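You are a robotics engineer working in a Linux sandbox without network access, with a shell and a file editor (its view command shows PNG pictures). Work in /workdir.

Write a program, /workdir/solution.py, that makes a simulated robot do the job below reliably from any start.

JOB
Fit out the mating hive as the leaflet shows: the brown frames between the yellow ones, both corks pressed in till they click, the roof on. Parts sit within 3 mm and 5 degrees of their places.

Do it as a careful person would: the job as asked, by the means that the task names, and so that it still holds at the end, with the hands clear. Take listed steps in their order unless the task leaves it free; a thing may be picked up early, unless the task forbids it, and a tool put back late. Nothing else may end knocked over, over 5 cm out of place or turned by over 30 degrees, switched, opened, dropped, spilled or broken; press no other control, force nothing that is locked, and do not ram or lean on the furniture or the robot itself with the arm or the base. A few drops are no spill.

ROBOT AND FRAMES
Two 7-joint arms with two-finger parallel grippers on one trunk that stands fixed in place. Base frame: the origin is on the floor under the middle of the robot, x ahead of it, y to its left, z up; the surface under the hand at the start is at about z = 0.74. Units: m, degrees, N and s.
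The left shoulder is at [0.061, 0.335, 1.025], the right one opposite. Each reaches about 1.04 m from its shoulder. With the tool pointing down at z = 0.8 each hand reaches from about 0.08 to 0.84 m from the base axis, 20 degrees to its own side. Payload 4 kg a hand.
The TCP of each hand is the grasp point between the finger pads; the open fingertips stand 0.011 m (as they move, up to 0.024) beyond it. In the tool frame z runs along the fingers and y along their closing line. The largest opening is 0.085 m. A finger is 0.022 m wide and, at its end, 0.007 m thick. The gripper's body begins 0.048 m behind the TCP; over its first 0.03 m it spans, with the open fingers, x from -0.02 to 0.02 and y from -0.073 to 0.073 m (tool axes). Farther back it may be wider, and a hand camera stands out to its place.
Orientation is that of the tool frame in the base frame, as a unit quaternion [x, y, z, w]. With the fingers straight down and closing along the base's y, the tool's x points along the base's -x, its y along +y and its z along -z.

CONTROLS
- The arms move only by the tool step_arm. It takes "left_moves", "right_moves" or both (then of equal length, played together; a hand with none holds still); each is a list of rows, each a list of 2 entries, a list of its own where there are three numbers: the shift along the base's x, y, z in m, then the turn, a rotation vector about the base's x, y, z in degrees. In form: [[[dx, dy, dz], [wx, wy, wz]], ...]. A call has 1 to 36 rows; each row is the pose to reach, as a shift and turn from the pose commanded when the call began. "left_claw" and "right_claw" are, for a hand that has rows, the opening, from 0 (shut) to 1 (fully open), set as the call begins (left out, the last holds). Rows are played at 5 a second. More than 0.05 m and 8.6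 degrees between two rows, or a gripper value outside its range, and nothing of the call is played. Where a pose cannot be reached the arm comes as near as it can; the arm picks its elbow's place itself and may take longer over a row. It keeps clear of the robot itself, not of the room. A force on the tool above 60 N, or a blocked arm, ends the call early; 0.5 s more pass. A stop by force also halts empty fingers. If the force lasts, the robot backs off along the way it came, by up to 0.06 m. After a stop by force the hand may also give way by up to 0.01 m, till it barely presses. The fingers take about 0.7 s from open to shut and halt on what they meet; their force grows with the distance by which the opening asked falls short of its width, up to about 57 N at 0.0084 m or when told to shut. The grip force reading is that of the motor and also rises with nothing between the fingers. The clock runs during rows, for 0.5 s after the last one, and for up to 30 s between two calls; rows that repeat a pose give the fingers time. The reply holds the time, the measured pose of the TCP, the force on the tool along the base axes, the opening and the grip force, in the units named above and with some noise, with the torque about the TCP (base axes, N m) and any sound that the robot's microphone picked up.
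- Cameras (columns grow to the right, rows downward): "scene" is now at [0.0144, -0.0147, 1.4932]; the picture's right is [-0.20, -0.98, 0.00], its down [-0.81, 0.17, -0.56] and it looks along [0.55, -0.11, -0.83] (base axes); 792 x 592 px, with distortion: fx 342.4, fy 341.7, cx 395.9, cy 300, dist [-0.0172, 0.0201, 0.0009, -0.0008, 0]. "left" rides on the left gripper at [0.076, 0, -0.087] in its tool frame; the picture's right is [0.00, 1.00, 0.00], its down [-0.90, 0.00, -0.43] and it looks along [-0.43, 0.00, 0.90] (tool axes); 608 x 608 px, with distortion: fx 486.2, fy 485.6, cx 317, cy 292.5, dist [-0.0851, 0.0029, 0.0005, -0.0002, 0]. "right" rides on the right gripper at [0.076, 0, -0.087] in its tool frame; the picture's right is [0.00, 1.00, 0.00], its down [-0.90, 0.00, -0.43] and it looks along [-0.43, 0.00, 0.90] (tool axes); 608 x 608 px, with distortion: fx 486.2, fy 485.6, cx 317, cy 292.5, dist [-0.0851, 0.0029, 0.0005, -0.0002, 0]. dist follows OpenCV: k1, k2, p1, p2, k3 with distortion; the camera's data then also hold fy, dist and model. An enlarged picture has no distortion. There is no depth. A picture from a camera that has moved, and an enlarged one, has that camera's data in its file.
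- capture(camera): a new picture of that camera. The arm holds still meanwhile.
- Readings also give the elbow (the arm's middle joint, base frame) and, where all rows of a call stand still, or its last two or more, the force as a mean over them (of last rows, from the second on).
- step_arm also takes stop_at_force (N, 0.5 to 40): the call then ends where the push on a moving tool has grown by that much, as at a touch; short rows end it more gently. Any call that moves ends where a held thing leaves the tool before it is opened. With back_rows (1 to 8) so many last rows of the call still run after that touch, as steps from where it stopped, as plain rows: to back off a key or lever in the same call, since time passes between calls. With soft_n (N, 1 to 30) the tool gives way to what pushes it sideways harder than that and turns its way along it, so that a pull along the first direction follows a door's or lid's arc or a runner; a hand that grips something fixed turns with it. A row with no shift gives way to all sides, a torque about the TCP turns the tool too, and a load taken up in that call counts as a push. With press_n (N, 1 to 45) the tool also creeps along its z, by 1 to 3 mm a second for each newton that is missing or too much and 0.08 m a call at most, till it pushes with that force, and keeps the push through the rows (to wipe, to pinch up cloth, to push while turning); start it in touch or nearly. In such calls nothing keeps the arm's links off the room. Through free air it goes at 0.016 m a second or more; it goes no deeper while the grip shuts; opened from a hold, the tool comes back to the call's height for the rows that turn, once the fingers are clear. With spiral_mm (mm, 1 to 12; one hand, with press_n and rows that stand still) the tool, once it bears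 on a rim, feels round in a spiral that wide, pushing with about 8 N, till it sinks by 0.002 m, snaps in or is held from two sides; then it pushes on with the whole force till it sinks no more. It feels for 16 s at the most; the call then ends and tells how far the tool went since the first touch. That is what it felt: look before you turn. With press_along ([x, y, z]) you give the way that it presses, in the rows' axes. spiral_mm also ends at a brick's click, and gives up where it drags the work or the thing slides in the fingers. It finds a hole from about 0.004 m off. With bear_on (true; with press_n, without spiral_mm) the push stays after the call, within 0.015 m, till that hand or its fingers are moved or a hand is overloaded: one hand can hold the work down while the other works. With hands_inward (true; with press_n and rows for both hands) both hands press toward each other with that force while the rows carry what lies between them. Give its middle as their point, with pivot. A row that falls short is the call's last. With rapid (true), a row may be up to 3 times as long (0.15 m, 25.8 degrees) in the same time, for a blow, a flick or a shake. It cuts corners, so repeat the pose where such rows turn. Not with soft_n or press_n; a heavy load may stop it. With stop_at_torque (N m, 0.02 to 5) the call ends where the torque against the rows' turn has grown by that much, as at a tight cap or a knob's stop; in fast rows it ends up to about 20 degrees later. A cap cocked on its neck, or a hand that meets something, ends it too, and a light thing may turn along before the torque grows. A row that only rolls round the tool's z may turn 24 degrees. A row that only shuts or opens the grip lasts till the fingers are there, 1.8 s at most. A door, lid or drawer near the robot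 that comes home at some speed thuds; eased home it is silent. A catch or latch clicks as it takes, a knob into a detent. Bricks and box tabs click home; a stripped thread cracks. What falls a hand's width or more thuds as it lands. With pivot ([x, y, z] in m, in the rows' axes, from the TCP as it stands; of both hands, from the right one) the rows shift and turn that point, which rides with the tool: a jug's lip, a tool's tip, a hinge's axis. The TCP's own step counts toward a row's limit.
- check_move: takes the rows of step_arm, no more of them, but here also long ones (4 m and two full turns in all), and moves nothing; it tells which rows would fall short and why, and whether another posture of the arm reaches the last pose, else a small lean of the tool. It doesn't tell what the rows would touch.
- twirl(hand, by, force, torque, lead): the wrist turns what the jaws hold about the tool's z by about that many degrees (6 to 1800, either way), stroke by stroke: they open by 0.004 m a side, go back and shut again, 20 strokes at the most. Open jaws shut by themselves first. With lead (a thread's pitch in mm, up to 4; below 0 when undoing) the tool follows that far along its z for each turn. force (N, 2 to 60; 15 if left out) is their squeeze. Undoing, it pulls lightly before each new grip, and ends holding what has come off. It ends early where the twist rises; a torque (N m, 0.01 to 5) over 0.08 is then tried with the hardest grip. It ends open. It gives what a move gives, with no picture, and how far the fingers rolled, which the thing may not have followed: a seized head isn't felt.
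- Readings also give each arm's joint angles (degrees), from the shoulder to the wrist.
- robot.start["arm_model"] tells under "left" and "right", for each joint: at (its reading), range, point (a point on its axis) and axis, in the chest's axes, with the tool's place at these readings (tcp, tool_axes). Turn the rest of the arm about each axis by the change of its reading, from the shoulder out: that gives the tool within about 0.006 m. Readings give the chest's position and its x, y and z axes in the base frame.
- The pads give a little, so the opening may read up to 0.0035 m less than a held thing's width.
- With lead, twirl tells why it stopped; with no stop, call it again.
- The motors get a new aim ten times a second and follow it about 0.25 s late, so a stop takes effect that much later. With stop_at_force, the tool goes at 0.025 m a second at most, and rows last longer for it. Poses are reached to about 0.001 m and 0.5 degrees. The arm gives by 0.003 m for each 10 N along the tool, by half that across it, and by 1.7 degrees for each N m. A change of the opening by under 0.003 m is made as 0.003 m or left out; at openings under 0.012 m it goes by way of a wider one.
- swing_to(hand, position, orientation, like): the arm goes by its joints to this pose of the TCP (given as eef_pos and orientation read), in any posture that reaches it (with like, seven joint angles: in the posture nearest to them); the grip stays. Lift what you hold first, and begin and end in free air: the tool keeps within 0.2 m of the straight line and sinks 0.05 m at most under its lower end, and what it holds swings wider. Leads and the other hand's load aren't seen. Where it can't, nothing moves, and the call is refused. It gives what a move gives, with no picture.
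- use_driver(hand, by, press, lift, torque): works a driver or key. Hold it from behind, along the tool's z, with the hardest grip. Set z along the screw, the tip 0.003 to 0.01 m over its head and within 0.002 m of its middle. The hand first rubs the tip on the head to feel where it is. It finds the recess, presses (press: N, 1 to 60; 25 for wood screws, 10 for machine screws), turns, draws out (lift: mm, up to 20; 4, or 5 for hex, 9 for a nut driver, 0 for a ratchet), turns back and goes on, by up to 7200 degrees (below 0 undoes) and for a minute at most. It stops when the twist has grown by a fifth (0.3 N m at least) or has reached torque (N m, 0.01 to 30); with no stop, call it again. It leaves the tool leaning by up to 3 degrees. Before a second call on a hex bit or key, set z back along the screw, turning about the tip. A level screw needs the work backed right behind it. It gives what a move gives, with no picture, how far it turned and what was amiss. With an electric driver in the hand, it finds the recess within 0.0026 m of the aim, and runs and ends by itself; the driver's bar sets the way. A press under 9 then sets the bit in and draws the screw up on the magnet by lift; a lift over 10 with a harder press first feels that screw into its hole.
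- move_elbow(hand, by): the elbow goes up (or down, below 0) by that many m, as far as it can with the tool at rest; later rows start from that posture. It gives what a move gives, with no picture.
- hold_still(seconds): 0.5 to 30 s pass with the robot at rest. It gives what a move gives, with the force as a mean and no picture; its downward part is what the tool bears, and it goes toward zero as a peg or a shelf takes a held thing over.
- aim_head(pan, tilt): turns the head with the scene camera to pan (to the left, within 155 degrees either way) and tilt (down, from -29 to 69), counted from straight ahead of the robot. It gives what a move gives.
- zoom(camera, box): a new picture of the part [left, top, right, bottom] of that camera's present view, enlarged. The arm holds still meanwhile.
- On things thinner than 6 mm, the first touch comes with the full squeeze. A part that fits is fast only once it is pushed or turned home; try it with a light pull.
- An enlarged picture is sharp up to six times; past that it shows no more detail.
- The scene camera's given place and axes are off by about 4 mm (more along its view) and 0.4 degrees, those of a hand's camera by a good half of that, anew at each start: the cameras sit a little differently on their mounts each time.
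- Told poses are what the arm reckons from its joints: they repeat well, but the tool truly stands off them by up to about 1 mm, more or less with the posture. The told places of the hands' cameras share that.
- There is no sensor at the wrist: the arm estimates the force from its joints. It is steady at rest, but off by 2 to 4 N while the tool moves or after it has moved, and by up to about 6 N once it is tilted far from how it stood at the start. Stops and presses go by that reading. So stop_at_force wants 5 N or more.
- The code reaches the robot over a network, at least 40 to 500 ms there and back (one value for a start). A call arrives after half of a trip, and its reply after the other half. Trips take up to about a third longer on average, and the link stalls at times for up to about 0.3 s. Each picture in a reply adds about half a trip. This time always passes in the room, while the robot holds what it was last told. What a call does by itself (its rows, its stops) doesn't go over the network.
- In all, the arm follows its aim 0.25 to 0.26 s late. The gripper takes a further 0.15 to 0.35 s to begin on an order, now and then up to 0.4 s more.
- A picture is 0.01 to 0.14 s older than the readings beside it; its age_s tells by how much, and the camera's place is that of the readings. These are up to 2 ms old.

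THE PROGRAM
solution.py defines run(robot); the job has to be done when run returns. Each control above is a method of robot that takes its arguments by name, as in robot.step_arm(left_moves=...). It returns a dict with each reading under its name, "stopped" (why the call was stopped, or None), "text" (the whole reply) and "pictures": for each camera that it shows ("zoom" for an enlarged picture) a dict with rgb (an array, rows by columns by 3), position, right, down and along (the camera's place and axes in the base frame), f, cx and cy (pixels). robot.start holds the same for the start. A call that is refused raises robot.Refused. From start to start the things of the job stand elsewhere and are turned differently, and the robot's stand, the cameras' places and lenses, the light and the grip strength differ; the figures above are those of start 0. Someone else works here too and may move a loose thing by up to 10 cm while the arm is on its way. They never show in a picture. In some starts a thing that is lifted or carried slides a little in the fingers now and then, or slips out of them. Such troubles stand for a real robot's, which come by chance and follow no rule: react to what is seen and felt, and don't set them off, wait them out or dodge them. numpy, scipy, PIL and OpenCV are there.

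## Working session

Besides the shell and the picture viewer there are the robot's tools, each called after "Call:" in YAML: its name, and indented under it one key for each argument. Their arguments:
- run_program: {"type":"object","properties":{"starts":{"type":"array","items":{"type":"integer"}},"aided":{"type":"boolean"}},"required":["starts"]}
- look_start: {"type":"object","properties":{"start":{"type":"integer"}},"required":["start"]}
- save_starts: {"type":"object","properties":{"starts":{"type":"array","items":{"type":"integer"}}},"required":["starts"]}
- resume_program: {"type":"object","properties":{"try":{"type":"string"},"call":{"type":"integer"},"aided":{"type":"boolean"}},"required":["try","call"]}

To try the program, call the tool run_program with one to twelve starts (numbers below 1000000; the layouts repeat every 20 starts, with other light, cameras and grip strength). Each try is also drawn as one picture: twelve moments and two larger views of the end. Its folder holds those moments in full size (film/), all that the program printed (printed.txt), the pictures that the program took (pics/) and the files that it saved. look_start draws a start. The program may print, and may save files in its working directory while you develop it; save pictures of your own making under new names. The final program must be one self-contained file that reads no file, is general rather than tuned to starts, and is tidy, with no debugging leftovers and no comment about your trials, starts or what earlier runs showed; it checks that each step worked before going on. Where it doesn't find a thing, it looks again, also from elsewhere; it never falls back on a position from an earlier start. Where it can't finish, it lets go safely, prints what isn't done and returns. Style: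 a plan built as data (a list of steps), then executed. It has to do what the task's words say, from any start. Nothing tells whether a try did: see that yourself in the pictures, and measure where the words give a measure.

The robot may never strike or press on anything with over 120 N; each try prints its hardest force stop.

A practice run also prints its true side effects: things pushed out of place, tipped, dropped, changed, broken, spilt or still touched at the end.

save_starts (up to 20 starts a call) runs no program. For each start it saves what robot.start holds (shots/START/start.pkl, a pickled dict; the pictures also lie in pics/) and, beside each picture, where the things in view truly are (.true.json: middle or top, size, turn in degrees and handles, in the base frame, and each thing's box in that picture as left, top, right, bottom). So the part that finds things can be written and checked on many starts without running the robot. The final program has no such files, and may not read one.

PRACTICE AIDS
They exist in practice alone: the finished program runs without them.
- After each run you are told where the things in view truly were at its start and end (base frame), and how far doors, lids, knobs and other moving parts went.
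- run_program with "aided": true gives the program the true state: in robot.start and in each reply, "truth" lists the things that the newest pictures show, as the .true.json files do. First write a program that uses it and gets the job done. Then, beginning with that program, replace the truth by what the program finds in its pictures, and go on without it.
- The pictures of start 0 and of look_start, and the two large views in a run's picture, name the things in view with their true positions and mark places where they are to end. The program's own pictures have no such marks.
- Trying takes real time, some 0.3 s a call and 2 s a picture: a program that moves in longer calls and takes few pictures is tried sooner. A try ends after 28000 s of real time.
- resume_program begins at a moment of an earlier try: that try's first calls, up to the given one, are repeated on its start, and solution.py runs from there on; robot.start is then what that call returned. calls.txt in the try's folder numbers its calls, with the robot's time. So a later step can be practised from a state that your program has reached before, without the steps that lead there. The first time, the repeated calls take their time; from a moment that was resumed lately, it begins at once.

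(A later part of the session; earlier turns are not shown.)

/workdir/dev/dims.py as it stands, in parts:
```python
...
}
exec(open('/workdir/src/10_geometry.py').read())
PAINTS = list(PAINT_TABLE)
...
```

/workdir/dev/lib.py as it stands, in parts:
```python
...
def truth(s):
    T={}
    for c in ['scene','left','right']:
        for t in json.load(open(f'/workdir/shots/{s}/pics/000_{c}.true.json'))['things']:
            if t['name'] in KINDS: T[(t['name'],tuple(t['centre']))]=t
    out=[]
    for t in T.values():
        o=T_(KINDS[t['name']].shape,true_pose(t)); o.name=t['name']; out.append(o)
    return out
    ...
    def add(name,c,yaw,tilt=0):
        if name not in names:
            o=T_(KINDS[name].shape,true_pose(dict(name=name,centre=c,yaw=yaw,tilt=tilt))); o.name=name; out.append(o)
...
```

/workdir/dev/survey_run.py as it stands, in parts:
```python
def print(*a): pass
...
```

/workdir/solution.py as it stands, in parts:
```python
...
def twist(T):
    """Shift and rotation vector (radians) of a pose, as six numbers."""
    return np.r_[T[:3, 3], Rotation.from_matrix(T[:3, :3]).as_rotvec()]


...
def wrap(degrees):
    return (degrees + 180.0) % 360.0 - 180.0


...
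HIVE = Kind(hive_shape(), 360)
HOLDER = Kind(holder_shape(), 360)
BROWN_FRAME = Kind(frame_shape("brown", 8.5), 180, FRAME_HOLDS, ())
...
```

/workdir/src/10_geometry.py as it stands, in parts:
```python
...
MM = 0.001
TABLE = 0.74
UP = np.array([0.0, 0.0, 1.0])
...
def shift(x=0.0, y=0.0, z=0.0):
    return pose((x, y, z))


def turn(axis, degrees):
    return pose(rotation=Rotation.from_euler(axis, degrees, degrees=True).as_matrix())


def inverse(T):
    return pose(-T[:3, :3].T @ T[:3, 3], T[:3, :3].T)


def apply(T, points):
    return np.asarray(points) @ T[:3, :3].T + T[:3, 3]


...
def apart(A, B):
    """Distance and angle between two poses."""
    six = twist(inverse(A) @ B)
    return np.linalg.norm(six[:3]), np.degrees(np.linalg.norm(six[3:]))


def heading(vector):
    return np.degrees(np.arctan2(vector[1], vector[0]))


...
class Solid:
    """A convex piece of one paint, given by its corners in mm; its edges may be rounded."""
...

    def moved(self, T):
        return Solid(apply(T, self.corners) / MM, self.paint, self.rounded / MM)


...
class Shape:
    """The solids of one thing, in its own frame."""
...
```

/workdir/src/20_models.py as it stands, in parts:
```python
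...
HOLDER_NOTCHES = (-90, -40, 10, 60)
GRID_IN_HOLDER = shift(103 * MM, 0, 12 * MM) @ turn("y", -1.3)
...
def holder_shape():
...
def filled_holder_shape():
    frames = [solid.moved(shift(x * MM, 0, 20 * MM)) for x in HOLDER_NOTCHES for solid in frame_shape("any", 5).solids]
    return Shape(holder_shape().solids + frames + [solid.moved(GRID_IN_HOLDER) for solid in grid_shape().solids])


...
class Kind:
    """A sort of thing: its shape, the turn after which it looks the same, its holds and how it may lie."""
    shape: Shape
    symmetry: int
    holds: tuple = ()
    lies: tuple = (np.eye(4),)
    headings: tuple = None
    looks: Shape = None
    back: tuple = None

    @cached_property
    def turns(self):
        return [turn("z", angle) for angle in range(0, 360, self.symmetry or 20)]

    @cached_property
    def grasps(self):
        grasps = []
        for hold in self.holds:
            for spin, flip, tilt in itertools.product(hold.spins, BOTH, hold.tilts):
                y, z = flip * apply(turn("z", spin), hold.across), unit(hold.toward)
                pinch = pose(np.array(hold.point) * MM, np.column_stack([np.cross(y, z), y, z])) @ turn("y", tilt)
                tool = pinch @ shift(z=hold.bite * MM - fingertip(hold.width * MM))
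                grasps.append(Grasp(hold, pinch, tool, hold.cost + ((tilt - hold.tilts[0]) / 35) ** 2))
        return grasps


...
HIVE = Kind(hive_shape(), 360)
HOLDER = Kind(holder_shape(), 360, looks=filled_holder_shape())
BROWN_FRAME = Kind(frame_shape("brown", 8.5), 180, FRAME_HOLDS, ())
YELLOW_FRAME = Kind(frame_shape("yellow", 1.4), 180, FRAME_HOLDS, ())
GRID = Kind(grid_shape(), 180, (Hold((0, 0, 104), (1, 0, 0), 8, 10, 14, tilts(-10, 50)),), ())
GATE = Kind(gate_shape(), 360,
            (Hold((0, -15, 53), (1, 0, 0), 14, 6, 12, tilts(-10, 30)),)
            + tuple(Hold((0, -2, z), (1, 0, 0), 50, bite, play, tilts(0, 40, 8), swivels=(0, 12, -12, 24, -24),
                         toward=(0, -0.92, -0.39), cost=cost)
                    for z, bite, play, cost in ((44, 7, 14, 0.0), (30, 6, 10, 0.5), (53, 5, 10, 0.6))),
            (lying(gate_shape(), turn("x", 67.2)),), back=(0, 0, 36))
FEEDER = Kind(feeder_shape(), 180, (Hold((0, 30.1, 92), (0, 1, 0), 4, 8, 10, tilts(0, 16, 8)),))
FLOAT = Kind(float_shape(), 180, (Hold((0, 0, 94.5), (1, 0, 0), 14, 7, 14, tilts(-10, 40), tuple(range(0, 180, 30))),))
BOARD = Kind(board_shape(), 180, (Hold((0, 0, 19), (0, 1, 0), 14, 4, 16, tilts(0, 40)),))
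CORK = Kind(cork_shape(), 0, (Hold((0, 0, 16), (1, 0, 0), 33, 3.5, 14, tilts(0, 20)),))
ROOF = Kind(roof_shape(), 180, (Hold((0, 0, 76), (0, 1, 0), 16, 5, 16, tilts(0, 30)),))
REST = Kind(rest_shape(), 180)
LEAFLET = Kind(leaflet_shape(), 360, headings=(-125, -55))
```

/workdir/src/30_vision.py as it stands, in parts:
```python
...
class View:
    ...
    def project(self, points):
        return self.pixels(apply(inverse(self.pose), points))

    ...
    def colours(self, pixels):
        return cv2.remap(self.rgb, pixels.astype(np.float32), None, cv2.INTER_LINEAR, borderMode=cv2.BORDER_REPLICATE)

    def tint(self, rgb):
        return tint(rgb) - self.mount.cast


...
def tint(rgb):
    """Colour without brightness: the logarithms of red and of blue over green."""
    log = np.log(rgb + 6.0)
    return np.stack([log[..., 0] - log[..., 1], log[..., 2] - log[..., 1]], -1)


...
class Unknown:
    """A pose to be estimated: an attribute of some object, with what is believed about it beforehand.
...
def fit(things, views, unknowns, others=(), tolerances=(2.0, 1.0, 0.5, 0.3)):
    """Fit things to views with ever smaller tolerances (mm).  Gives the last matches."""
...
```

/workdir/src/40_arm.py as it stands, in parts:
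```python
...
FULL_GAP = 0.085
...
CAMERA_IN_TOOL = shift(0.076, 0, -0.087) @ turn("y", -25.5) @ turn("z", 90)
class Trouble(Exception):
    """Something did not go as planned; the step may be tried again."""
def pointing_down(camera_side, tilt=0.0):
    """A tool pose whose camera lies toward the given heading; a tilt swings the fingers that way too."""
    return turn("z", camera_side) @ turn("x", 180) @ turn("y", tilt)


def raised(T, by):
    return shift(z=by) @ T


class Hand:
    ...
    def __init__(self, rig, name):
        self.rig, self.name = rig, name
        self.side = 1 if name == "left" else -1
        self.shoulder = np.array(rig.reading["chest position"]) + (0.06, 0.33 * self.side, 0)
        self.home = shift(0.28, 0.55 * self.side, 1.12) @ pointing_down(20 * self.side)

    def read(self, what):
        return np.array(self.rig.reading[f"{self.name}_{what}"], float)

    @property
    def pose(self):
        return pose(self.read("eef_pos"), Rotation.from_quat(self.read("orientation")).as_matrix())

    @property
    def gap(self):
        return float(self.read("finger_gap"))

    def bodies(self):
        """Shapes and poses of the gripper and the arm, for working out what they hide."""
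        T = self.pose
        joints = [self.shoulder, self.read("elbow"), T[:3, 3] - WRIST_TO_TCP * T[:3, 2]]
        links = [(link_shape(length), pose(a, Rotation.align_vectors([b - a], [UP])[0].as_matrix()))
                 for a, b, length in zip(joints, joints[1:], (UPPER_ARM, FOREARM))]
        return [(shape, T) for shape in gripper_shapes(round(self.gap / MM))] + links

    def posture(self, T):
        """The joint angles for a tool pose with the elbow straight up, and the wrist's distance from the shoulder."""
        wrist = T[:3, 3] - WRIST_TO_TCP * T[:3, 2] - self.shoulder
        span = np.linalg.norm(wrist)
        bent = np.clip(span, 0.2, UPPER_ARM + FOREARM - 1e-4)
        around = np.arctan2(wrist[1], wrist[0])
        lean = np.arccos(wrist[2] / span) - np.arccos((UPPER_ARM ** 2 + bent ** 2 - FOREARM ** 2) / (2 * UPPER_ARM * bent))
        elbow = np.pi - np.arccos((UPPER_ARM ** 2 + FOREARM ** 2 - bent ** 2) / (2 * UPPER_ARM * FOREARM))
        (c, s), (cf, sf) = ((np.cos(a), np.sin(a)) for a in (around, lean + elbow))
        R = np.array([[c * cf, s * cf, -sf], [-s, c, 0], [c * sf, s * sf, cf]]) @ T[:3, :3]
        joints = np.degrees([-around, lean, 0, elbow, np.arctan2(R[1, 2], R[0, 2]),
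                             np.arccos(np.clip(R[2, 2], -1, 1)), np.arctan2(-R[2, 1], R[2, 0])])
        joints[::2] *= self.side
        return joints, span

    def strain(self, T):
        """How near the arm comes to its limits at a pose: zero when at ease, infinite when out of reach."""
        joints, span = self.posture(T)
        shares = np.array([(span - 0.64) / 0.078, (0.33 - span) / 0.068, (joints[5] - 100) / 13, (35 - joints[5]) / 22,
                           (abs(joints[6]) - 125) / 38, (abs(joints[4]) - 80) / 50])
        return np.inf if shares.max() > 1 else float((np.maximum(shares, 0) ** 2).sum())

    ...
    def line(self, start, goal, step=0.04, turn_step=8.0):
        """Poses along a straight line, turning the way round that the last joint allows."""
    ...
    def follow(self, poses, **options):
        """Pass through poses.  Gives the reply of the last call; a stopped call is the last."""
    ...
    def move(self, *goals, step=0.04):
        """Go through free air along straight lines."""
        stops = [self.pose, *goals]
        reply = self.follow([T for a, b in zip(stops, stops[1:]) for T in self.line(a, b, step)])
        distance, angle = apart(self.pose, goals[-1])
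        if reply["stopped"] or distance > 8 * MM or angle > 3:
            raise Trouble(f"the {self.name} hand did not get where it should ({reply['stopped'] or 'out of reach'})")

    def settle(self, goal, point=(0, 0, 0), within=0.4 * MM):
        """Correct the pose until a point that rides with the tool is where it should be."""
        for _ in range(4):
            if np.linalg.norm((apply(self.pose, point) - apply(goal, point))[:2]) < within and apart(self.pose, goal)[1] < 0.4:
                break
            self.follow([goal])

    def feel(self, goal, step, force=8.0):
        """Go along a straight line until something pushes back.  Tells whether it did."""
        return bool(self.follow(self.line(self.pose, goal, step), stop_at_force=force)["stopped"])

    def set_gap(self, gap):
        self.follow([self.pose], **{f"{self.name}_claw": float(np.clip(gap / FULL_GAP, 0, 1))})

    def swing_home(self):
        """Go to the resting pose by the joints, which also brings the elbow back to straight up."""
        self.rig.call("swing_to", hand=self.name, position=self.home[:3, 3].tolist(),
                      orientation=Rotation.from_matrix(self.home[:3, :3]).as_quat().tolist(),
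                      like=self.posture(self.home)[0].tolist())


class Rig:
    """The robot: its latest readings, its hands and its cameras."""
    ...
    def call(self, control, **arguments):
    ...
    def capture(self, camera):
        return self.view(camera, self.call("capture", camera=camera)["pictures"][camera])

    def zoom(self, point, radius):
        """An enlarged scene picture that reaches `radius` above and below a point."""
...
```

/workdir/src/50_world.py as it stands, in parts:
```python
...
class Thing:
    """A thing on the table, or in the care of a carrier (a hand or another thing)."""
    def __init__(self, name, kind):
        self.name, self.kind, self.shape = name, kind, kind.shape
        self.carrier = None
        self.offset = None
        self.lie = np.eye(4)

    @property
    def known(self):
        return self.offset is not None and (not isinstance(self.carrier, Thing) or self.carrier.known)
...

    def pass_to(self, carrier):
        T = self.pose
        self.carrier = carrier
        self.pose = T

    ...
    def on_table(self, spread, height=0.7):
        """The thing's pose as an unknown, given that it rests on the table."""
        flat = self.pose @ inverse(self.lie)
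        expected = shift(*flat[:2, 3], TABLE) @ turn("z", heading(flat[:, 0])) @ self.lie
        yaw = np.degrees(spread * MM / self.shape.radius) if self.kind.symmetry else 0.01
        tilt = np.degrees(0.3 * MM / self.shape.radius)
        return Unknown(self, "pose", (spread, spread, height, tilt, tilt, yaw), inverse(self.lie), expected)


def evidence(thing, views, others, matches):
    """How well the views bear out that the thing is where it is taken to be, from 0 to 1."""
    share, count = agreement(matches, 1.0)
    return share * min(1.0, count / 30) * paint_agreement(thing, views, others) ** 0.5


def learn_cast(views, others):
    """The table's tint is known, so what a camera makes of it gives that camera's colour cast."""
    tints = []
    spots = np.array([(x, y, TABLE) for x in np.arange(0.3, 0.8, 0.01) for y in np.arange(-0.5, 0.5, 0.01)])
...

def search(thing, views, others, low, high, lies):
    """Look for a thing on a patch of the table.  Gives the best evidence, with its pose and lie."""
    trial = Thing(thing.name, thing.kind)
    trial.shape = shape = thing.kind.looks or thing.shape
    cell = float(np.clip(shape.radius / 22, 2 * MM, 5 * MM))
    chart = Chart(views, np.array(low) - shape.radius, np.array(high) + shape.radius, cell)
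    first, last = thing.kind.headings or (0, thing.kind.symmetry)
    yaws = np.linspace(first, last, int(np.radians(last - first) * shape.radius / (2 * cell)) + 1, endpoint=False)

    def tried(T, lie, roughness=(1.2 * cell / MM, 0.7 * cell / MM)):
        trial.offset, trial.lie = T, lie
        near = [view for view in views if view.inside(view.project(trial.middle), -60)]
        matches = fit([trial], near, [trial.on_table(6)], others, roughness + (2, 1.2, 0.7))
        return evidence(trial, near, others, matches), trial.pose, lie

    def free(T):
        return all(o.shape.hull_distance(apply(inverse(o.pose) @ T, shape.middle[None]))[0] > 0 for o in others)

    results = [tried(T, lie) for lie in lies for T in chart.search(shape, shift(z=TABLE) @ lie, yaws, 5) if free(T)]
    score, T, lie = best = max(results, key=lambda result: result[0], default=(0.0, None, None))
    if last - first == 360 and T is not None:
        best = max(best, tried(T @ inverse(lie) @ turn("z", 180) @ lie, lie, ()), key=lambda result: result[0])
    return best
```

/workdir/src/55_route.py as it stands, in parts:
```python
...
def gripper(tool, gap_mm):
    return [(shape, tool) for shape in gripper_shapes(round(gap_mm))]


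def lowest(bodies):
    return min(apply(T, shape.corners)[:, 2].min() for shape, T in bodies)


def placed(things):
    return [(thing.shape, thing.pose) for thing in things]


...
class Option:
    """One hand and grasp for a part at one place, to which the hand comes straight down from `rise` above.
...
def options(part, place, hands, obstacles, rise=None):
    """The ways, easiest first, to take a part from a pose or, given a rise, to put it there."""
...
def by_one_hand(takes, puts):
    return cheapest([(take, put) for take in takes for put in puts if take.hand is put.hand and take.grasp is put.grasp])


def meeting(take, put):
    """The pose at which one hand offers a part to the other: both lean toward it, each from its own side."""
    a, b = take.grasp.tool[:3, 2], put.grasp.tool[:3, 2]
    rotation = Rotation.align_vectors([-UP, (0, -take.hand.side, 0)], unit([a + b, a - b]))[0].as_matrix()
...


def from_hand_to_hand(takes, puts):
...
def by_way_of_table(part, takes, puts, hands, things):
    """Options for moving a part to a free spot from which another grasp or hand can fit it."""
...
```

```bash
cd /workdir && python3 - <<'EOF'
import re
p='src/20_models.py'; s=open(p).read()
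s=re.sub(r'def filled_holder_shape\(\):.*?\n\n\n','',s,flags=re.S)
s=s.replace("HOLDER = Kind(holder_shape(), 360, looks=filled_holder_shape())","HOLDER = Kind(holder_shape(), 360)")
s=s.replace("    looks: Shape = None\n","")
open(p,'w').write(s)

p='src/10_geometry.py'; s=open(p).read()
s=s.replace('''    def moved(self, T):
        return Solid(apply(T, self.corners) / MM, self.paint, self.rounded / MM)''','''    def unpainted_at(self, T):
        return Solid(apply(T, self.corners) / MM, "any", self.rounded / MM)''')
open(p,'w').write(s)

p='src/40_arm.py'; s=open(p).read()
s=s.replace('''        self.home = shift(0.28, 0.55 * self.side, 1.12) @ pointing_down(20 * self.side)
''','''        self.home = shift(0.28, 0.55 * self.side, 1.12) @ pointing_down(20 * self.side)
        self.grip = None
''')
s=s.replace('''    def bodies(self):
''','''    @property
    def holding(self):
        """Whether the fingers stand as far apart as the part that they took is wide."""
        return self.grip is not None and abs(self.gap - self.grip.grasp.hold.width * MM) < 3 * MM

    def bodies(self):
''')
s=s.replace('''    def feel(self, goal, step, force=8.0):
        """Go along a straight line until something pushes back.  Tells whether it did."""
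        return bool(self.follow(self.line(self.pose, goal, step), stop_at_force=force)["stopped"])
''','''    def feel(self, goal, force=8.0):
        """Go along a straight line, slowly near both ends, until something pushes back.  Tells whether it did."""
        poses = self.line(self.pose, goal, 1.5 * MM)
        poses = [T for i, T in enumerate(poses) if i < 8 or i >= len(poses) - 6 or i % 3 == 0]
        return bool(self.follow(poses, stop_at_force=force)["stopped"])
''')
open(p,'w').write(s)

p='src/50_world.py'; s=open(p).read()
s=s.replace('''        self.lie = np.eye(4)

''','''        self.lie = np.eye(4)
        self.lost = False

''')
s=s.replace('''    def pass_to(self, carrier):''','''    @property
    def held(self):
        return isinstance(self.carrier, Hand)

    @property
    def stack(self):
        """The thing itself and those that bear it, down to the one on the table or in a hand."""
        return [self] + (self.carrier.stack if isinstance(self.carrier, Thing) else [])

    def pass_to(self, carrier):''')
s=s.replace('''        return Unknown(self, "pose", (spread, spread, height, tilt, tilt, yaw), inverse(self.lie), expected)
''','''        return Unknown(self, "pose", (spread, spread, height, tilt, tilt, yaw), inverse(self.lie), expected)

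    def unknown(self):
        """The thing's pose as an unknown, with the freedom that the table, the fingers or its seat leave it."""
        if self.carrier is None:
            return self.on_table(6)
        if not self.held:
            return Unknown(self, "pose", (2, 2, 2, 1.5, 1.5, 2 if self.kind.symmetry else 0.01))
        grasp = self.carrier.grip.grasp
        spin = 4 if len(grasp.hold.spins) > 1 else 0.7
        return Unknown(self, "pose", (3, 0.4, 3, 0.7, 4, spin), grasp.pinch, self.carrier.pose @ inverse(grasp.tool))
''')
s=s.replace('''def search(thing, views, others, low, high, lies):
    """Look for a thing on a patch of the table.  Gives the best evidence, with its pose and lie."""
    trial = Thing(thing.name, thing.kind)
    trial.shape = shape = thing.kind.looks or thing.shape
''','''def search(thing, shape, views, others, low, high, lies):
    """Look for a thing of a shape on a patch of the table.  Gives the best evidence, with its pose and lie."""
    trial = Thing(thing.name, thing.kind)
    trial.shape = shape
''')
open(p,'w').write(s)
EOF
cat > src/58_bench.py <<'EOF'


# ---------------------------------------------------------------------------------------------
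# Keeping track of the table
# ---------------------------------------------------------------------------------------------

CONVINCING, BEYOND_DOUBT = 0.33, 0.55
COARSE, FINE = (4.0, 2.0, 1.0, 0.5, 0.3), (1.5, 0.8, 0.4, 0.3)
WHOLE_TABLE = ((0.17, -0.68), (1.0, 0.7))
SURVEY = [((x, y, TABLE + 0.05), radius) for x, radius in ((0.33, 0.22), (0.72, 0.25)) for y in (0.44, 0, -0.44)]
TOUR = [(x, y, TABLE) for x in (0.69, 0.4) for y in (0.0, 0.38, -0.38)]
SCENE_NUDGE, HAND_NUDGE = (1.0, 1.0, 1.5, 0.05, 0.05, 0.05), (0.4, 0.4, 0.4, 0.04, 0.04, 0.04)
SCENE_MOUNT, HAND_MOUNT = (4, 4, 7, 0.4, 0.4, 0.4), (3, 3, 4, 0.3, 0.3, 0.3)


def around(point, reach):
    return np.array(point[:2]) - reach, np.array(point[:2]) + reach


class Bench:
    """The things on the table, and the ways of seeing where they are."""

    def __init__(self, rig, things):
        self.rig, self.things = rig, things

    def others(self, *but):
        """The things whose places are known, without the given ones and what those bear."""
        return [thing for thing in self.things if thing.known and not set(but) & set(thing.stack)]

    def laden(self, thing):
        """The shape of a thing together with all that it bears."""
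        def solids(bearer, T):
            return [solid for part in self.things if part.carrier is bearer and not part.lost
                    for solid in [s.unpainted_at(T @ part.offset) for s in part.shape.solids] + solids(part, T @ part.offset)]

        load = solids(thing, np.eye(4))
        return Shape(thing.shape.solids + load) if load else thing.shape

    def travel(self, hand, goal):
        """Take a hand and its load to a pose in free air, over everything else."""
        if np.any(np.array(apart(hand.pose, goal)) > (2 * MM, 1)):
            load = [thing for thing in self.things if thing.carrier is hand]
            hand.move(*way(hand, goal, [(thing.shape, thing.offset) for thing in load], placed(self.others(*load))))

    def park(self, *but):
        """Get the hands out of the way, except the given ones."""
        for hand in self.rig.hands:
            if hand not in but:
                self.travel(hand, hand.home)
                if hand.grip is None and abs(hand.read("joint angles")[2]) > 15:
                    hand.swing_home()

    def overlook(self, point, distance, hand=None, side=0):
        """A picture of a point from above, by the given hand or else by the nearest empty one."""
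        def vantage(tilt, turned):
            T = pointing_down(heading(point - hand.shoulder) + turned, tilt)
            return pose(point - apply(T @ CAMERA_IN_TOOL, (0, 0, distance))) @ T

        point = np.array(point)
        hand = hand or min(self.rig.hands, key=lambda h: (h.grip is not None, np.linalg.norm(point - h.shoulder)))
        stances = [(abs(tilt - 12) / 40 + abs(less) / 60, vantage(tilt, side * (1 - less / 90)))
                   for tilt in range(-4, 50, 8) for less in (0, 30, 60)]
        self.park(hand)
        self.travel(hand, min(stances, key=lambda stance: stance[0] + hand.strain(stance[1]))[1])
        if hand.grip is None and hand.gap < FULL_GAP - 5 * MM:
            hand.set_gap(FULL_GAP)
        return self.rig.capture(hand.name)

    def survey(self):
        self.park()
        return [self.rig.zoom(point, radius) for point, radius in SURVEY]

    def measure(self, things, views, tolerances=FINE, more=()):
        """Fit things to views.  Gives the evidence for each."""
        for view in views:
            view.nudge = np.eye(4)
        unknowns = [thing.unknown() for thing in things] + list(more)
        unknowns += [Unknown(view, "nudge", SCENE_NUDGE if view.camera == "scene" else HAND_NUDGE) for view in views]
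        rest = [thing for thing in self.others() if thing not in things]
        matches = fit(things, views, unknowns, rest, tolerances)
        return [evidence(thing, views, [t for t in rest + things if t is not thing], [m for m in matches if m.thing is thing])
                for thing in things]

    def best_fit(self, things, views, guesses):
        """Fit things from each guess (the first thing's pose, tolerances) until one is beyond doubt; keep the best."""
        start, results = [thing.offset for thing in things], []
        for T, tolerances in guesses:
            for thing, offset in zip(things, start):
                thing.offset = offset
            things[0].pose = T
            results.append((self.measure(things, views, tolerances), [thing.offset for thing in things]))
            if min(results[-1][0]) > BEYOND_DOUBT:
                break
        scores, offsets = max(results, key=lambda result: sum(result[0]))
        for thing, offset, before, score in zip(things, offsets, start, scores):
            thing.offset = offset if score > CONVINCING else before
        return scores

    def find(self, thing, views, patch, better_than=CONVINCING):
        """Search a patch of the table for a thing.  Tells whether it is there."""
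        score, T, lie = search(thing, self.laden(thing), views, self.others(thing), *patch, thing.kind.lies)
        if score > better_than:
            thing.carrier, thing.offset, thing.lie, thing.lost = None, T, lie, False
        return score > better_than

    def confirm(self, thing, views):
        """Measure a thing, and what it rests in, in fresh views; if it has been moved, search round about."""
        things = thing.stack[::-1]
        scores = self.best_fit(things, views, [(things[0].pose, FINE), (things[0].pose, COARSE)])
        if scores[0] < BEYOND_DOUBT:
            if self.find(things[0], views[:1], around(things[0].middle, 0.13), max(CONVINCING, scores[0] + 0.08)):
                scores = self.measure(things, views)
        for doubtful, score in zip(things, scores):
            if score < CONVINCING:
                doubtful.lost = True
                raise Trouble(f"the {doubtful.name} is not where it was")

    def locate(self, things, views=None):
        """Find things anywhere on the table: with the scene camera, then with the hands' cameras."""
        def missing():
            return [thing for thing in things if thing.lost or not thing.known]

        views = views or self.survey()
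        for thing in missing():
            self.find(thing, views, WHOLE_TABLE)
        for point in TOUR:
            if missing():
                view = self.overlook(point, 0.46)
                for thing in missing():
                    self.find(thing, [view], around(point, 0.28))
        if missing():
            raise Trouble(f"the {missing()[0].name} is nowhere to be seen")

    def calibrate(self, hand, hive):
        """Learn how a hand's camera truly sits, from three sides of the hive."""
        views = [self.overlook(hive.middle, 0.34, hand, side) for side in (-75, 0, 75)]
        learn_cast(views, self.others())
        mount, results = views[0].mount, []
        for start in (hive.pose, hive.pose @ turn("z", 180)):
            hive.pose, mount.error = start, np.eye(4)
            self.measure([hive], views, (8.0, 6.0) + COARSE, [Unknown(mount, "error", HAND_MOUNT)])
            results.append((min(self.measure([hive], [view], FINE[-1:])[0] for view in views), hive.pose, mount.error))
        score, hive.pose, mount.error = max(results, key=lambda result: result[0])
        if score < CONVINCING:
            hive.lost, mount.error = True, np.eye(4)
            raise Trouble("the hive is not where it was")

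    def calibrate_scene(self, hive):
        """Learn how the scene camera truly sits, now that the hands have measured the hive."""
        self.park()
        view = self.rig.zoom(hive.middle, 0.15)
        view.mount.error = np.eye(4)
        matches = fit([hive], [view], [Unknown(view.mount, "error", SCENE_MOUNT)], self.others(hive), (8.0, 6.0) + COARSE)
        if evidence(hive, [view], self.others(hive), matches) < CONVINCING or apart(np.eye(4), view.mount.error)[1] > 1.5:
            hive.lost, view.mount.error = True, np.eye(4)
            raise Trouble("the hive is not where it was")

    def tell_apart(self, frames, views):
        """Give the frames, brown ones first, the places in the holder at which their labels are least yellow."""
        def blueness(offset):
            label = apply(frames[0].carrier.pose @ offset, [(0, y * MM, 102 * MM) for y in range(-15, 16, 5)])
            view = min(views, key=lambda v: np.abs(v.project(label[3]) / v.size - 0.5).max())
            return np.median(view.tint(view.colours(view.project(label)[None]))[0, :, 1])

        for frame, offset in zip(frames, sorted((frame.offset for frame in frames), key=blueness, reverse=True)):
            frame.offset = offset
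EOF
cat > src/60_handling.py <<'EOF'


# ---------------------------------------------------------------------------------------------
# Taking, passing on and fitting parts
# ---------------------------------------------------------------------------------------------

MOVES_PER_STEP = 10
SIDESTEPS = ((0, 0), (0, 0), (0.8, 0), (-0.8, 0), (0, 1), (0, -1))
SLIDES = [shift(x * MM, 0, z * MM) @ turn("y", angle) for x, z, angle in
          ((0, 0, 0), (0, 5, 0), (0, 0, 7), (0, 0, -7), (5, 0, 0), (-5, 0, 0), (0, 5, 14), (0, 5, -14))]


@dataclass(eq=False)
class Seat:
    """Where a part belongs, in or on a base, and the points above it (mm) at which it is lined up."""
    base: Thing
    offset: np.ndarray
    way_in: tuple
    clicks: bool = False

    @property
    def pose(self):
        return self.offset if self.base is None else self.base.pose @ self.offset

    def miss(self, part):
        """How far a part is from this seat: the distance of its middle, and the angle."""
        angle = min(apart(self.pose @ alike, part.pose)[1] for alike in part.kind.turns)
        if not part.kind.symmetry:
            angle = np.degrees(np.arccos(min(1.0, self.pose[:3, 2] @ part.pose[:3, 2])))
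        return np.linalg.norm(apply(self.pose, part.shape.middle) - part.middle), angle


class Fitter:
    """Moves one part at a time from wherever it is to its seat."""

    def __init__(self, rig, bench):
        self.rig, self.bench = rig, bench

    def install(self, part, seat):
        """Keep making the next useful move until the part is seen to sit right.  Tells whether it does."""
        for _ in range(MOVES_PER_STEP):
            try:
                self.bench.locate([thing for thing in part.stack + seat.base.stack if thing.lost]) if any(
                    thing.lost for thing in part.stack + seat.base.stack) else None
                if self.advance(part, seat):
                    return True
            except Trouble as trouble:
                print(f"{part.name}: {trouble}")
                self.back_off()
        return False

    def advance(self, part, seat):
        """Fit the part if there is a way, or else move it to where there will be one."""
        hands, things = self.rig.hands, self.bench.others(part)
        takes = [part.carrier.grip] if part.held else options(part, part.pose, hands, placed(things))
        puts = options(part, seat.pose, hands, placed(things), seat.way_in[0][2] * MM)
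        if pair := by_one_hand(takes, puts):
            self.take(pair[0])
        elif pair := from_hand_to_hand(takes, puts):
            self.take(pair[0])
            self.hand_over(*pair)
        elif takes and puts and part.kind.lies and (pair := by_way_of_table(part, takes, puts, hands, things)):
            self.take(pair[0])
            self.put(pair[1], Seat(None, pair[1].place, ((0, 0, pair[1].rise / MM), (0, 0, 15))))
            return False
        else:
            raise Trouble("no hand can bring it to its place")
        self.put(pair[1], seat)
        return self.sits(part, seat, pair[1].hand)

    def back_off(self):
        """After trouble: let go of nothing, lift the hands clear and note what has slipped."""
        for hand in self.rig.hands:
            if hand.grip and not hand.holding:
                part, hand.grip = hand.grip.part, None
                part.pass_to(None)
                part.lost = True
            lift = CARRYING_HEIGHT - lowest(gripper(hand.pose, hand.gap / MM) + (placed([hand.grip.part]) if hand.grip else []))
            if lift > 0:
                hand.follow(hand.line(hand.pose, raised(hand.pose, lift), 0.02))

    def take(self, option):
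        hand, part = option.hand, option.part
        if hand.grip is option:
            return
        self.bench.park(hand)
        hand.set_gap(option.opening * MM)
        self.bench.travel(hand, raised(option.tool, option.rise))
        planned = option.place
        for height in (25 * MM, None):
            self.bench.confirm(part, [self.rig.capture(hand.name)])
            if np.any(np.array(apart(planned, part.pose)) > (12 * MM, 8)):
                raise Trouble("it lies elsewhere than was thought")
            option.place = part.pose
            if height and hand.feel(raised(option.tool, height)):
                raise Trouble("the hand met something on its way down")
        hand.settle(raised(option.tool, 25 * MM), within=0.8 * MM)
        if hand.feel(option.tool) and apart(hand.pose, option.tool)[0] > 2 * MM:
            raise Trouble("the fingers met something on their way down")
        self.pinch(option)
        hand.move(raised(hand.pose, 0.02), step=0.005)
        hand.move(raised(hand.pose, option.rise - 0.02), step=0.02)
        self.require_hold(hand)

    def pinch(self, option):
        hand, part = option.hand, option.part
        hand.set_gap(0.0)
        if abs(hand.gap - option.grasp.hold.width * MM) > 3 * MM:
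            hand.set_gap(option.opening * MM)
            raise Trouble("the fingers did not close on it")
        hand.grip, part.carrier, part.offset = option, hand, inverse(option.grasp.tool)

    def require_hold(self, hand):
        if not hand.holding:
            raise Trouble("it slipped out of the fingers")

    def see_held(self, part, views, bases=()):
        """Measure how a part sits in the fingers, along with what it is to go into."""
        self.require_hold(part.carrier)
        pinch = part.carrier.grip.grasp.pinch
        guesses = [(part.pose, FINE)] + [(part.pose @ pinch @ slide @ inverse(pinch), COARSE) for slide in SLIDES]
        if self.bench.best_fit([part], views, guesses)[0] < CONVINCING:
            raise Trouble("it cannot be made out between the fingers")
        if bases:
            self.bench.confirm(bases[0], views[::-1])
            self.bench.measure(list(bases[::-1]) + [part], views, FINE[1:])

    def hand_over(self, take, put):
        giver, taker, part = take.hand, put.hand, take.part
        meet = meeting(take, put)
        self.bench.travel(giver, meet @ take.grasp.tool)
        self.see_held(part, [self.rig.capture(giver.name), self.rig.zoom(part.middle, 0.1)])
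        giver.move(meet @ inverse(part.offset))
        receive = Option(taker, put.grasp, part, meet, np.eye(4), 0, 0.0, [], True)
        taker.set_gap(receive.opening * MM)
        self.bench.travel(taker, receive.tool @ shift(z=-0.08))
        try:
            taker.move(receive.tool @ shift(z=-0.03), step=0.02)
            self.see_held(part, [self.rig.capture(hand.name) for hand in (giver, taker)])
            receive.place = part.pose
            taker.settle(receive.tool @ shift(z=-0.03), within=0.8 * MM)
            if taker.feel(receive.tool):
                raise Trouble("the hands met")
            self.require_hold(giver)
            self.pinch(receive)
        except Trouble:
            taker.move(taker.pose @ shift(z=-0.08), step=0.02)
            raise
        giver.grip = None
        giver.set_gap((take.grasp.hold.width + take.grasp.hold.play) * MM)
        giver.move(giver.pose @ shift(z=-0.07), step=0.015)
        self.bench.park(taker)
        self.require_hold(taker)

    def put(self, option, seat):
        hand, part = option.hand, option.part
        bases = seat.base.stack if seat.base else []

        def tool(point):
            return seat.pose @ pose(np.array(point) * MM) @ option.alike @ inverse(part.offset)

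        def line_up(point):
            for _ in range(3):
                views = [self.rig.capture(hand.name), self.rig.zoom((part.middle + seat.pose[:3, 3]) / 2, 0.15)]
                self.see_held(part, views, bases)
                distance, angle = apart(hand.pose @ part.offset, tool(point) @ part.offset)
                if apart(planned, seat.pose)[0] > 15 * MM:
                    raise Trouble(f"the {bases[-1].name} stands elsewhere than was thought")
                hand.settle(tool(point), part.offset[:3, 3])
                if distance < 2.5 * MM and angle < 2:
                    return

        planned = seat.pose
        self.bench.park(hand)
        self.bench.travel(hand, tool(seat.way_in[0]))
        bottom = option.drop / MM - 0.5
        for point, following in zip(seat.way_in, seat.way_in[1:] + ((0, 0, bottom),)):
            for sidestep in SIDESTEPS:
                line_up(np.add(point, (*sidestep, 0)))
                goal = tool(np.add(following, (*sidestep, 0)))
                if not hand.feel(goal) or (hand.pose - goal)[2, 3] < (7 if seat.clicks else 2) * MM:
                    break
                self.require_hold(hand)
                hand.move(raised(hand.pose, (tool(point) - hand.pose)[2, 3]), step=0.01)
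            else:
                raise Trouble("it does not go in")
        self.require_hold(hand)
        if seat.clicks:
            self.press(hand)
        part.carrier, hand.grip = seat.base, None
        part.pose, part.lie = seat.pose @ option.alike, np.eye(4)
        hand.set_gap(option.opening * MM)
        hand.move(raised(hand.pose, 0.02), step=0.005)
        hand.move(raised(hand.pose, 0.06), step=0.02)

    def press(self, hand):
        """Push what the hand holds down, harder and harder, until it clicks."""
        for force in (18, 30, 45):
            reply = hand.follow([hand.pose] * 10, press_n=force, press_along=[0, 0, -1])
            if "click" in reply["text"]:
                return True
        return False

    def sits(self, part, seat, hand):
        """Look whether a part that has been let go sits as it should."""
        self.bench.confirm(part, [self.rig.capture(hand.name), self.rig.zoom(seat.pose[:3, 3] + 0.05 * UP, 0.15)])
        distance, angle = seat.miss(part)
        return distance < 2.7 * MM and angle < 4
EOF
cat > src/70_plan.py <<'EOF'


# ---------------------------------------------------------------------------------------------
# The plan
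# ---------------------------------------------------------------------------------------------

@dataclass(frozen=True)
class Step:
    """Fit a part in a base, at a place in the base's frame, by way of points above that place (all in mm)."""
    part: str
    base: str
    place: tuple
    way_in: tuple
    clicks: bool = False


def down(*heights):
    return tuple((0, 0, height) for height in heights)


PLAN = [
    Step("entrance gate", "hive", (-30, -72.3, 12), ((0, -8, 125), (0, 0, 43))),
    Step("queen grid", "hive", (47, 0, 12), down(130, 106)),
    Step("feeder", "hive", (78.6, 0, 12), down(120)),
    Step("float", "feeder", (0, 0, 3), down(125, 105)),
    Step("first brown frame", "hive", (-48, 0, 20), down(120, 19)),
    Step("second brown frame", "hive", (-12, 0, 20), down(120, 19)),
    Step("first yellow frame", "hive", (-83.5, 0, 20), down(120, 19)),
    Step("second yellow frame", "hive", (23.6, 0, 20), down(120, 19)),
    Step("crown board", "hive", (0, 0, 124), down(30, 8)),
    Step("first cork", "crown board", (-79, 0, 0), down(35, 14), clicks=True),
    Step("second cork", "crown board", (79, 0, 0), down(35, 14), clicks=True),
    Step("roof", "hive", (0, 0, 114), down(55, 24)),
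]

KINDS = {
    "leaflet": LEAFLET, "hive": HIVE, "roof": ROOF, "frame holder": HOLDER, "crown board": BOARD, "feeder": FEEDER,
    "float": FLOAT, "entrance gate": GATE, "gate rest": REST, "first cork": CORK, "second cork": CORK, "queen grid": GRID,
    "first brown frame": BROWN_FRAME, "second brown frame": BROWN_FRAME,
    "first yellow frame": YELLOW_FRAME, "second yellow frame": YELLOW_FRAME,
}


def get_bearings(rig, bench, things):
    """Clear the view, learn how the cameras sit and find everything on the table."""
    hive, holder, grid = things["hive"], things["frame holder"], things["queen grid"]
    frames = [thing for thing in things.values() if thing.kind in (BROWN_FRAME, YELLOW_FRAME)]
    for part, offset in zip(frames + [grid], [shift(x * MM, 0, 20 * MM) for x in HOLDER_NOTCHES] + [GRID_IN_HOLDER]):
        part.carrier, part.offset = holder, offset
    for hand in rig.hands:
        hand.swing_home()
    rig.call("aim_head", pan=0, tilt=54)
    rig.scene = rig.capture("scene")
    learn_cast([rig.scene], [])
    bench.find(things["leaflet"], [rig.scene], WHOLE_TABLE)
    views = bench.survey()
    bench.locate([hive], views)
    for hand in rig.hands:
        bench.calibrate(hand, hive)
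    bench.calibrate_scene(hive)
    bench.locate([thing for thing in things.values() if thing.carrier is None and thing.kind is not LEAFLET], views)
    bench.tell_apart(frames, views)


def run(robot):
    rig = Rig(robot)
    things = {name: Thing(name, kind) for name, kind in KINDS.items()}
    bench = Bench(rig, list(things.values()))
    fitter = Fitter(rig, bench)
    to_do = list(PLAN)
    try:
        get_bearings(rig, bench, things)
        while to_do:
            step = to_do[0]
            seat = Seat(things[step.base], pose(np.array(step.place) * MM), step.way_in, step.clicks)
            if not fitter.install(things[step.part], seat):
                break
            to_do.pop(0)
        bench.park()
    except Trouble as trouble:
        print(trouble)
    print("Not done: " + ", ".join(step.part for step in to_do) if to_do else "The hive is fitted out.")
EOF
sed -i 's/^KINDS=/TKINDS=/; s/KINDS\[/TKINDS[/g; s/in KINDS/in TKINDS/g' dev/lib.py dev/t_plan.py dev/t_drag.py; sed -i 's/TTKINDS/TKINDS/g' dev/*.py
python3 - <<'EOF'
import json
print(json.dumps(json.load(open('/workdir/shots/0/pics/000_scene.true.json'))['things'][:3]))
EOF
cat runs/007_start1/calls.txt | head -8; sed -n 1,40p dev/dims.py | cut -c1-220
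```

```text
[{"name": "mating hive", "centre": [0.568, -0.096, 0.802], "size": [0.229, 0.176, 0.124], "yaw": -79.0, "tilt": 0, "foot_top_z": [0.74, 0.864], "box": [330, 220, 437, 320]}, {"name": "foundation frame", "centre": [0.558, 0.212, 0.811], "size": [0.02, 0.13, 0.102], "yaw": -82.0, "tilt": 0, "foot_top_z": [0.76, 0.862], "box": [249, 257, 276, 320]}, {"name": "comb frame", "centre": [0.545, 0.311, 0.811], "size": [0.02, 0.13, 0.102], "yaw": -82.0, "tilt": 0, "foot_top_z": [0.76, 0.862], "box": [206, 268, 235, 331]}]
1 7.4 s swing_to
2 14.1 s swing_to
3 15.3 s aim_head
4 15.5 s capture
5 15.8 s zoom
6 16.1 s zoom
7 16.4 s zoom
8 16.7 s zoom
# parametric models for measuring
import sys; sys.path.insert(0,'/workdir/dev')
from types import SimpleNamespace as NS
PAINT_TABLE = {
    "any": ((0.0, 0.0), (0.1, 0.1), 99.0),
    "wood": ((0.15, -0.1), (0.55, -0.8), 0.2),
    "blue": ((-0.05, 0.05), (-0.4, 0.3), 0.16),
    "green": ((-0.25, -0.3), (-0.7, -1.0), 0.22),
    "moss": ((-0.08, -0.1), (-0.35, -0.35), 0.14),
    "red": ((0.8, 0.0), (1.5, -0.2), 0.25),
    "yellow": ((0.15, -0.8), (0.2, -1.6), 0.18),
    "brown": ((0.2, -0.05), (0.7, -0.4), 0.2),
    "metal": ((0.0, 0.0), (0.1, 0.1), 99.0),
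    "paper": ((0.0, 0.0), (0.15, -0.15), 0.14),
}
exec(open('/workdir/src/10_geometry.py').read())
PAINTS = list(PAINT_TABLE)
PAINT_TINTS = np.array([v[:2] for v in PAINT_TABLE.values()])
PAINT_SPREAD = np.array([v[2] for v in PAINT_TABLE.values()])
exec(open('/workdir/src/30_vision.py').read())
import json, glob
def load(path,mount):
    d=json.load(open(path+'.json')); d['rgb']=cv2.imread(path+'.png')[:,:,::-1]
    v=View('x',d,mount); v.name=path.split('/')[-1]; return v
def overlay(view,things,sc=1.5,others=()):
    im=cv2.resize(np.clip(view.rgb[:,:,::-1]*1.3,0,255).astype(np.uint8),None,fx=sc,fy=sc,interpolation=cv2.INTER_CUBIC)
    for t in things:
        m=Match(t,view,[(o.shape,o.pose) for o in list(things)+list(others) if o is not t],1.5*MM)
        if not m.count: continue
        w=m.pull(0.5*MM)[1]/m.line.weights
        for p,k in zip(m.start,w):
            cv2.circle(im,tuple(((p+0.5)*sc*8-4).astype(int)),8,(0,255,0) if k>0.3 else (255,0,255),-1,cv2.LINE_AA,3)
    cv2.putText(im,getattr(view,'name',''),(4,14),0,0.5,(0,255,255),1)
    return im
def montage(ims,cols,out):
    h=max(i.shape[0] for i in ims); w=max(i.shape[1] for i in ims)
    rows=-(-len(ims)//cols); M=np.zeros((rows*h,cols*w,3),np.uint8)
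    for k,i in enumerate(ims): M[k//cols*h:k//cols*h+i.shape[0],k%cols*w:k%cols*w+i.shape[1]]=i
    cv2.imwrite(out,M)
class T_:
```

```bash
cd /workdir && cat > dev/harness.py <<'EOF'


# ===== development harness (not part of the final program) =====
import pickle, time, traceback, builtins
LOG = []; FITS = []; PICS = []; TRUTH = {}; STATE = {}
TRUE_NAME = {"hive": "mating hive", "roof": "hive roof", "feeder": "syrup feeder", "float": "feeder float", "first cork": "feed hole cork",
             "second cork": "feed hole cork", "first brown frame": "comb frame", "second brown frame": "comb frame",
             "first yellow frame": "foundation frame", "second yellow frame": "foundation frame"}
def log(*a): LOG.append(" ".join(str(x) for x in a))
def print(*a):
    log("PRINT", *a); builtins.print("[%d]" % STATE.get("calls", 0), *a)
def f1(v, k=1): return "(" + ",".join(("%." + str(k) + "f") % x for x in v) + ")"
_call = Rig.call
def call(self, control, **kw):
    before = {h.name: h.pose for h in self.hands}
    try: r = _call(self, control, **kw)
    except Trouble as t:
        log("REFUSED", t); raise
    STATE["calls"] = STATE.get("calls", 0) + 1
    if r.get("truth") and r.get("pictures"):
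        tr = r["truth"]; tr = tr.get("things", tr) if isinstance(tr, dict) else tr
        TRUTH["now"] = tr
    s = "#%d t%.0f %s" % (STATE["calls"], self.reading["time_s"], control)
    if control == "step_arm":
        h = [h for h in self.hands if h.name + "_moves" in kw][0]; rows = kw[h.name + "_moves"]
        goal = pose(before[h.name][:3, 3] + rows[-1][0], Rotation.from_rotvec(rows[-1][1], degrees=True).as_matrix() @ before[h.name][:3, :3])
        s = s[:-8] + "%s n%d d%s %s at%s err%s %.1fdeg F%s gap%.1f" % (h.name[0].upper(), len(rows), f1(np.array(rows[-1][0]) / MM), " ".join("%s=%s" % (k.split("_")[-1], np.round(v, 2)) for k, v in kw.items() if "moves" not in k),
             f1(h.pose[:3, 3] / MM, 0), f1((h.pose - goal)[:3, 3] / MM), apart(h.pose, goal)[1], f1(h.read("wrist_force"), 0), h.gap / MM)
        if len(rows) > 3 and np.linalg.norm(rows[-1][0]) > 0.1: s += " j" + f1(h.read("joint angles"), 0)
        if r["stopped"]: s += " STOP " + str(r["stopped"])
        extra = {k: v for k, v in r.items() if not k.startswith(("left_", "right_", "chest", "head")) and k not in ("time_s", "stopped", "text", "pictures", "truth")}
        if extra: s += " " + str(extra)
        if "press_n" in kw and not STATE.get("told"): STATE["told"] = 1; s += "\n" + r["text"]
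    else: s += " " + str(kw.get("camera", kw.get("hand", "")))
    log(s); return r
Rig.call = call
_view = Rig.view
def view(self, camera, picture):
    v = _view(self, camera, picture); v.index = len(PICS)
    PICS.append(dict(camera=camera, call=STATE["calls"], reading={k: x for k, x in self.reading.items() if k not in ("pictures", "text")}, truth=TRUTH.get("now")))
    return v
Rig.view = view
def off_truth(t):
    c = [x for x in TRUTH.get("now") or [] if x["name"] == TRUE_NAME.get(t.name, t.name)]
    if not c: return ""
    x = min(c, key=lambda x: np.linalg.norm(np.array(x["centre"]) - t.middle))
    return " e" + f1((t.middle - x["centre"]) / MM) + ("/%.1f" % (wrap(2 * (heading(t.pose[:, 0]) - x["yaw"])) / 2) if t.kind.symmetry else "")
_measure = Bench.measure
def snapshot(bench): return [(t.name, t.pose, getattr(t.carrier, "name", None), t.lie) for t in bench.things if t.known]
def measure(self, things, views, tolerances=FINE, more=()):
    before = [t.pose for t in things]; snap = snapshot(self)
    sc = _measure(self, things, views, tolerances, more)
    FITS.append(dict(names=[t.name for t in things], before=snap, state=snapshot(self), views=[(v.index, v.nudge, v.mount.error, v.mount.cast) for v in views]))
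    def one(t, b, s):
        out = "%s %.2f mv%.1f/%.1f%s" % (t.name, s, np.linalg.norm(apply(b, t.shape.middle) - t.middle) / MM, apart(b, t.pose)[1], off_truth(t))
        if t.held:
            g = t.carrier.grip.grasp; six = twist(inverse(g.pinch) @ g.tool @ t.offset @ g.pinch)
            out += " inhand" + f1(np.r_[six[:3] / MM, np.degrees(six[3:])])
        return out
    log("   fit%d tol%g" % (len(FITS) - 1, tolerances[0]), " | ".join(one(*x) for x in zip(things, before, sc)))
    return sc
Bench.measure = measure
_search = search
def search(thing, *a):
    r = _search(thing, *a)
    log("   search", thing.name, "%.2f" % r[0], "" if r[1] is None else f1(r[1][:3, 3] / MM, 0) + " %.0f" % heading(r[1][:, 0])); return r
_install = Fitter.install
def install(self, part, seat):
    log("=====", part.name); ok = _install(self, part, seat)
    if part.known and seat.base.known:
        log("===== done", part.name, ok, "miss %.1f mm %.1f deg" % (seat.miss(part)[0] / MM, seat.miss(part)[1]))
    return ok
Fitter.install = install
def _tell(name):
    inner = getattr(Fitter, name)
    def outer(self, o, *a):
        log("  >", name, o.hand.name, "tilt %.0f strain %.1f crowd %.1f drop %.0f swivel %d" % (np.degrees(np.arccos(-o.tool[2, 2].clip(-1, 1))), o.strain, o.__dict__.get("crowding", -1), o.drop / MM, o.swivel))
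        return inner(self, o, *a)
    setattr(Fitter, name, outer)
_tell("take"); _tell("put")
_run = run
def run(robot):
    t0 = time.process_time()
    try: _run(robot)
    except Exception:
        builtins.print(traceback.format_exc()[-1500:]); log(traceback.format_exc())
    finally:
        log("cpu %.0f s" % (time.process_time() - t0))
        open("log.txt", "w").write("\n".join(LOG) + "\n")
        pickle.dump(dict(fits=FITS, pics=PICS), open("fits.pkl", "wb"))
EOF
cat > build.sh <<'EOF'
#!/bin/bash
# build.sh [extra files]: dev build with harness;  build.sh final: the plain program
cd /workdir
if [ "$1" = final ]; then cat src/*.py > solution.py; else cat src/*.py dev/harness.py "$@" > solution.py; fi
python3 -c "import ast;ast.parse(open('solution.py').read())" && wc -l solution.py
EOF
chmod +x build.sh; ./build.sh; python3 -c "
exec(open('/workdir/solution.py').read())"; python3 -m pyflakes solution.py 2>&1 | head
```

```text
1850 solution.py
python3.13: No module named pyflakes
```

Call:
run_program:
  starts: [1]
  aided: true

```text
start 1: the program ran to its end; ended at 840 s after 410 calls; force stops 0; side effects: none; picture: runs/008_start1/film.png
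truly, at the start (base frame, m): mating hive middle [0.454, -0.032, 0.802], turned -83.0 degrees; foundation frame middle [0.564, 0.249, 0.811], turned -86.0 degrees; comb frame middle [0.557, 0.349, 0.811], turned -86.0 degrees; comb frame middle [0.561, 0.299, 0.811], turned -86.0 degrees; foundation frame middle [0.568, 0.2, 0.811], turned -86.0 degrees; queen grid middle [0.571, 0.158, 0.807], turned -86.0 degrees; syrup feeder middle [0.481, 0.492, 0.79], turned -91.0 degrees; feeder float middle [0.343, 0.391, 0.791], turned 136.0 degrees; entrance gate middle [0.374, 0.28, 0.745], turned -69.0 degrees; crown board middle [0.665, -0.368, 0.752], turned 83.0 degrees; hive roof middle [0.377, -0.335, 0.781], turned -102.0 degrees; feed hole cork middle [0.29, 0.012, 0.751], turned -106.0 degrees; feed hole cork middle [0.303, -0.088, 0.751], turned 44.0 degrees; gate rest middle [0.36, 0.165, 0.753], turned -90.0 degrees; frame holder middle [0.564, 0.259, 0.802], turned -86.0 degrees
truly, at the end (base frame, m): mating hive middle [0.456, -0.032, 0.802], turned -83.0 degrees; foundation frame middle [0.564, 0.249, 0.811], turned -86.0 degrees; comb frame middle [0.557, 0.349, 0.811], turned -86.0 degrees; comb frame middle [0.561, 0.299, 0.811], turned -86.0 degrees; foundation frame middle [0.568, 0.2, 0.811], turned -86.0 degrees; queen grid middle [0.478, -0.076, 0.807], turned 97.0 degrees; syrup feeder middle [0.481, -0.108, 0.802], turned -84.0 degrees; feeder float middle [0.48, -0.107, 0.807], turned -83.0 degrees; entrance gate middle [0.385, -0.009, 0.783], turned -83.0 degrees; crown board middle [0.665, -0.368, 0.752], turned 83.0 degrees; hive roof middle [0.377, -0.335, 0.781], turned -102.0 degrees; feed hole cork middle [0.29, 0.012, 0.751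], turned -106.0 degrees; feed hole cork middle [0.303, -0.088, 0.751], turned 44.0 degrees
[184] float: the float is not where it was
[212] float: the float is nowhere to be seen
[234] float: the float is nowhere to be seen
[257] float: the float is nowhere to be seen
[282] float: the float is nowhere to be seen
[307] float: the float is nowhere to be seen
[332] float: the float is nowhere to be seen
[357] float: the float is nowhere to be seen
[382] float: the float is nowhere to be seen
[407] float: the float is nowhere to be seen
[410] Not done: float, first brown frame, second brown frame, first yellow frame, second yellow frame, crown board, first cork, second cork, roof
```

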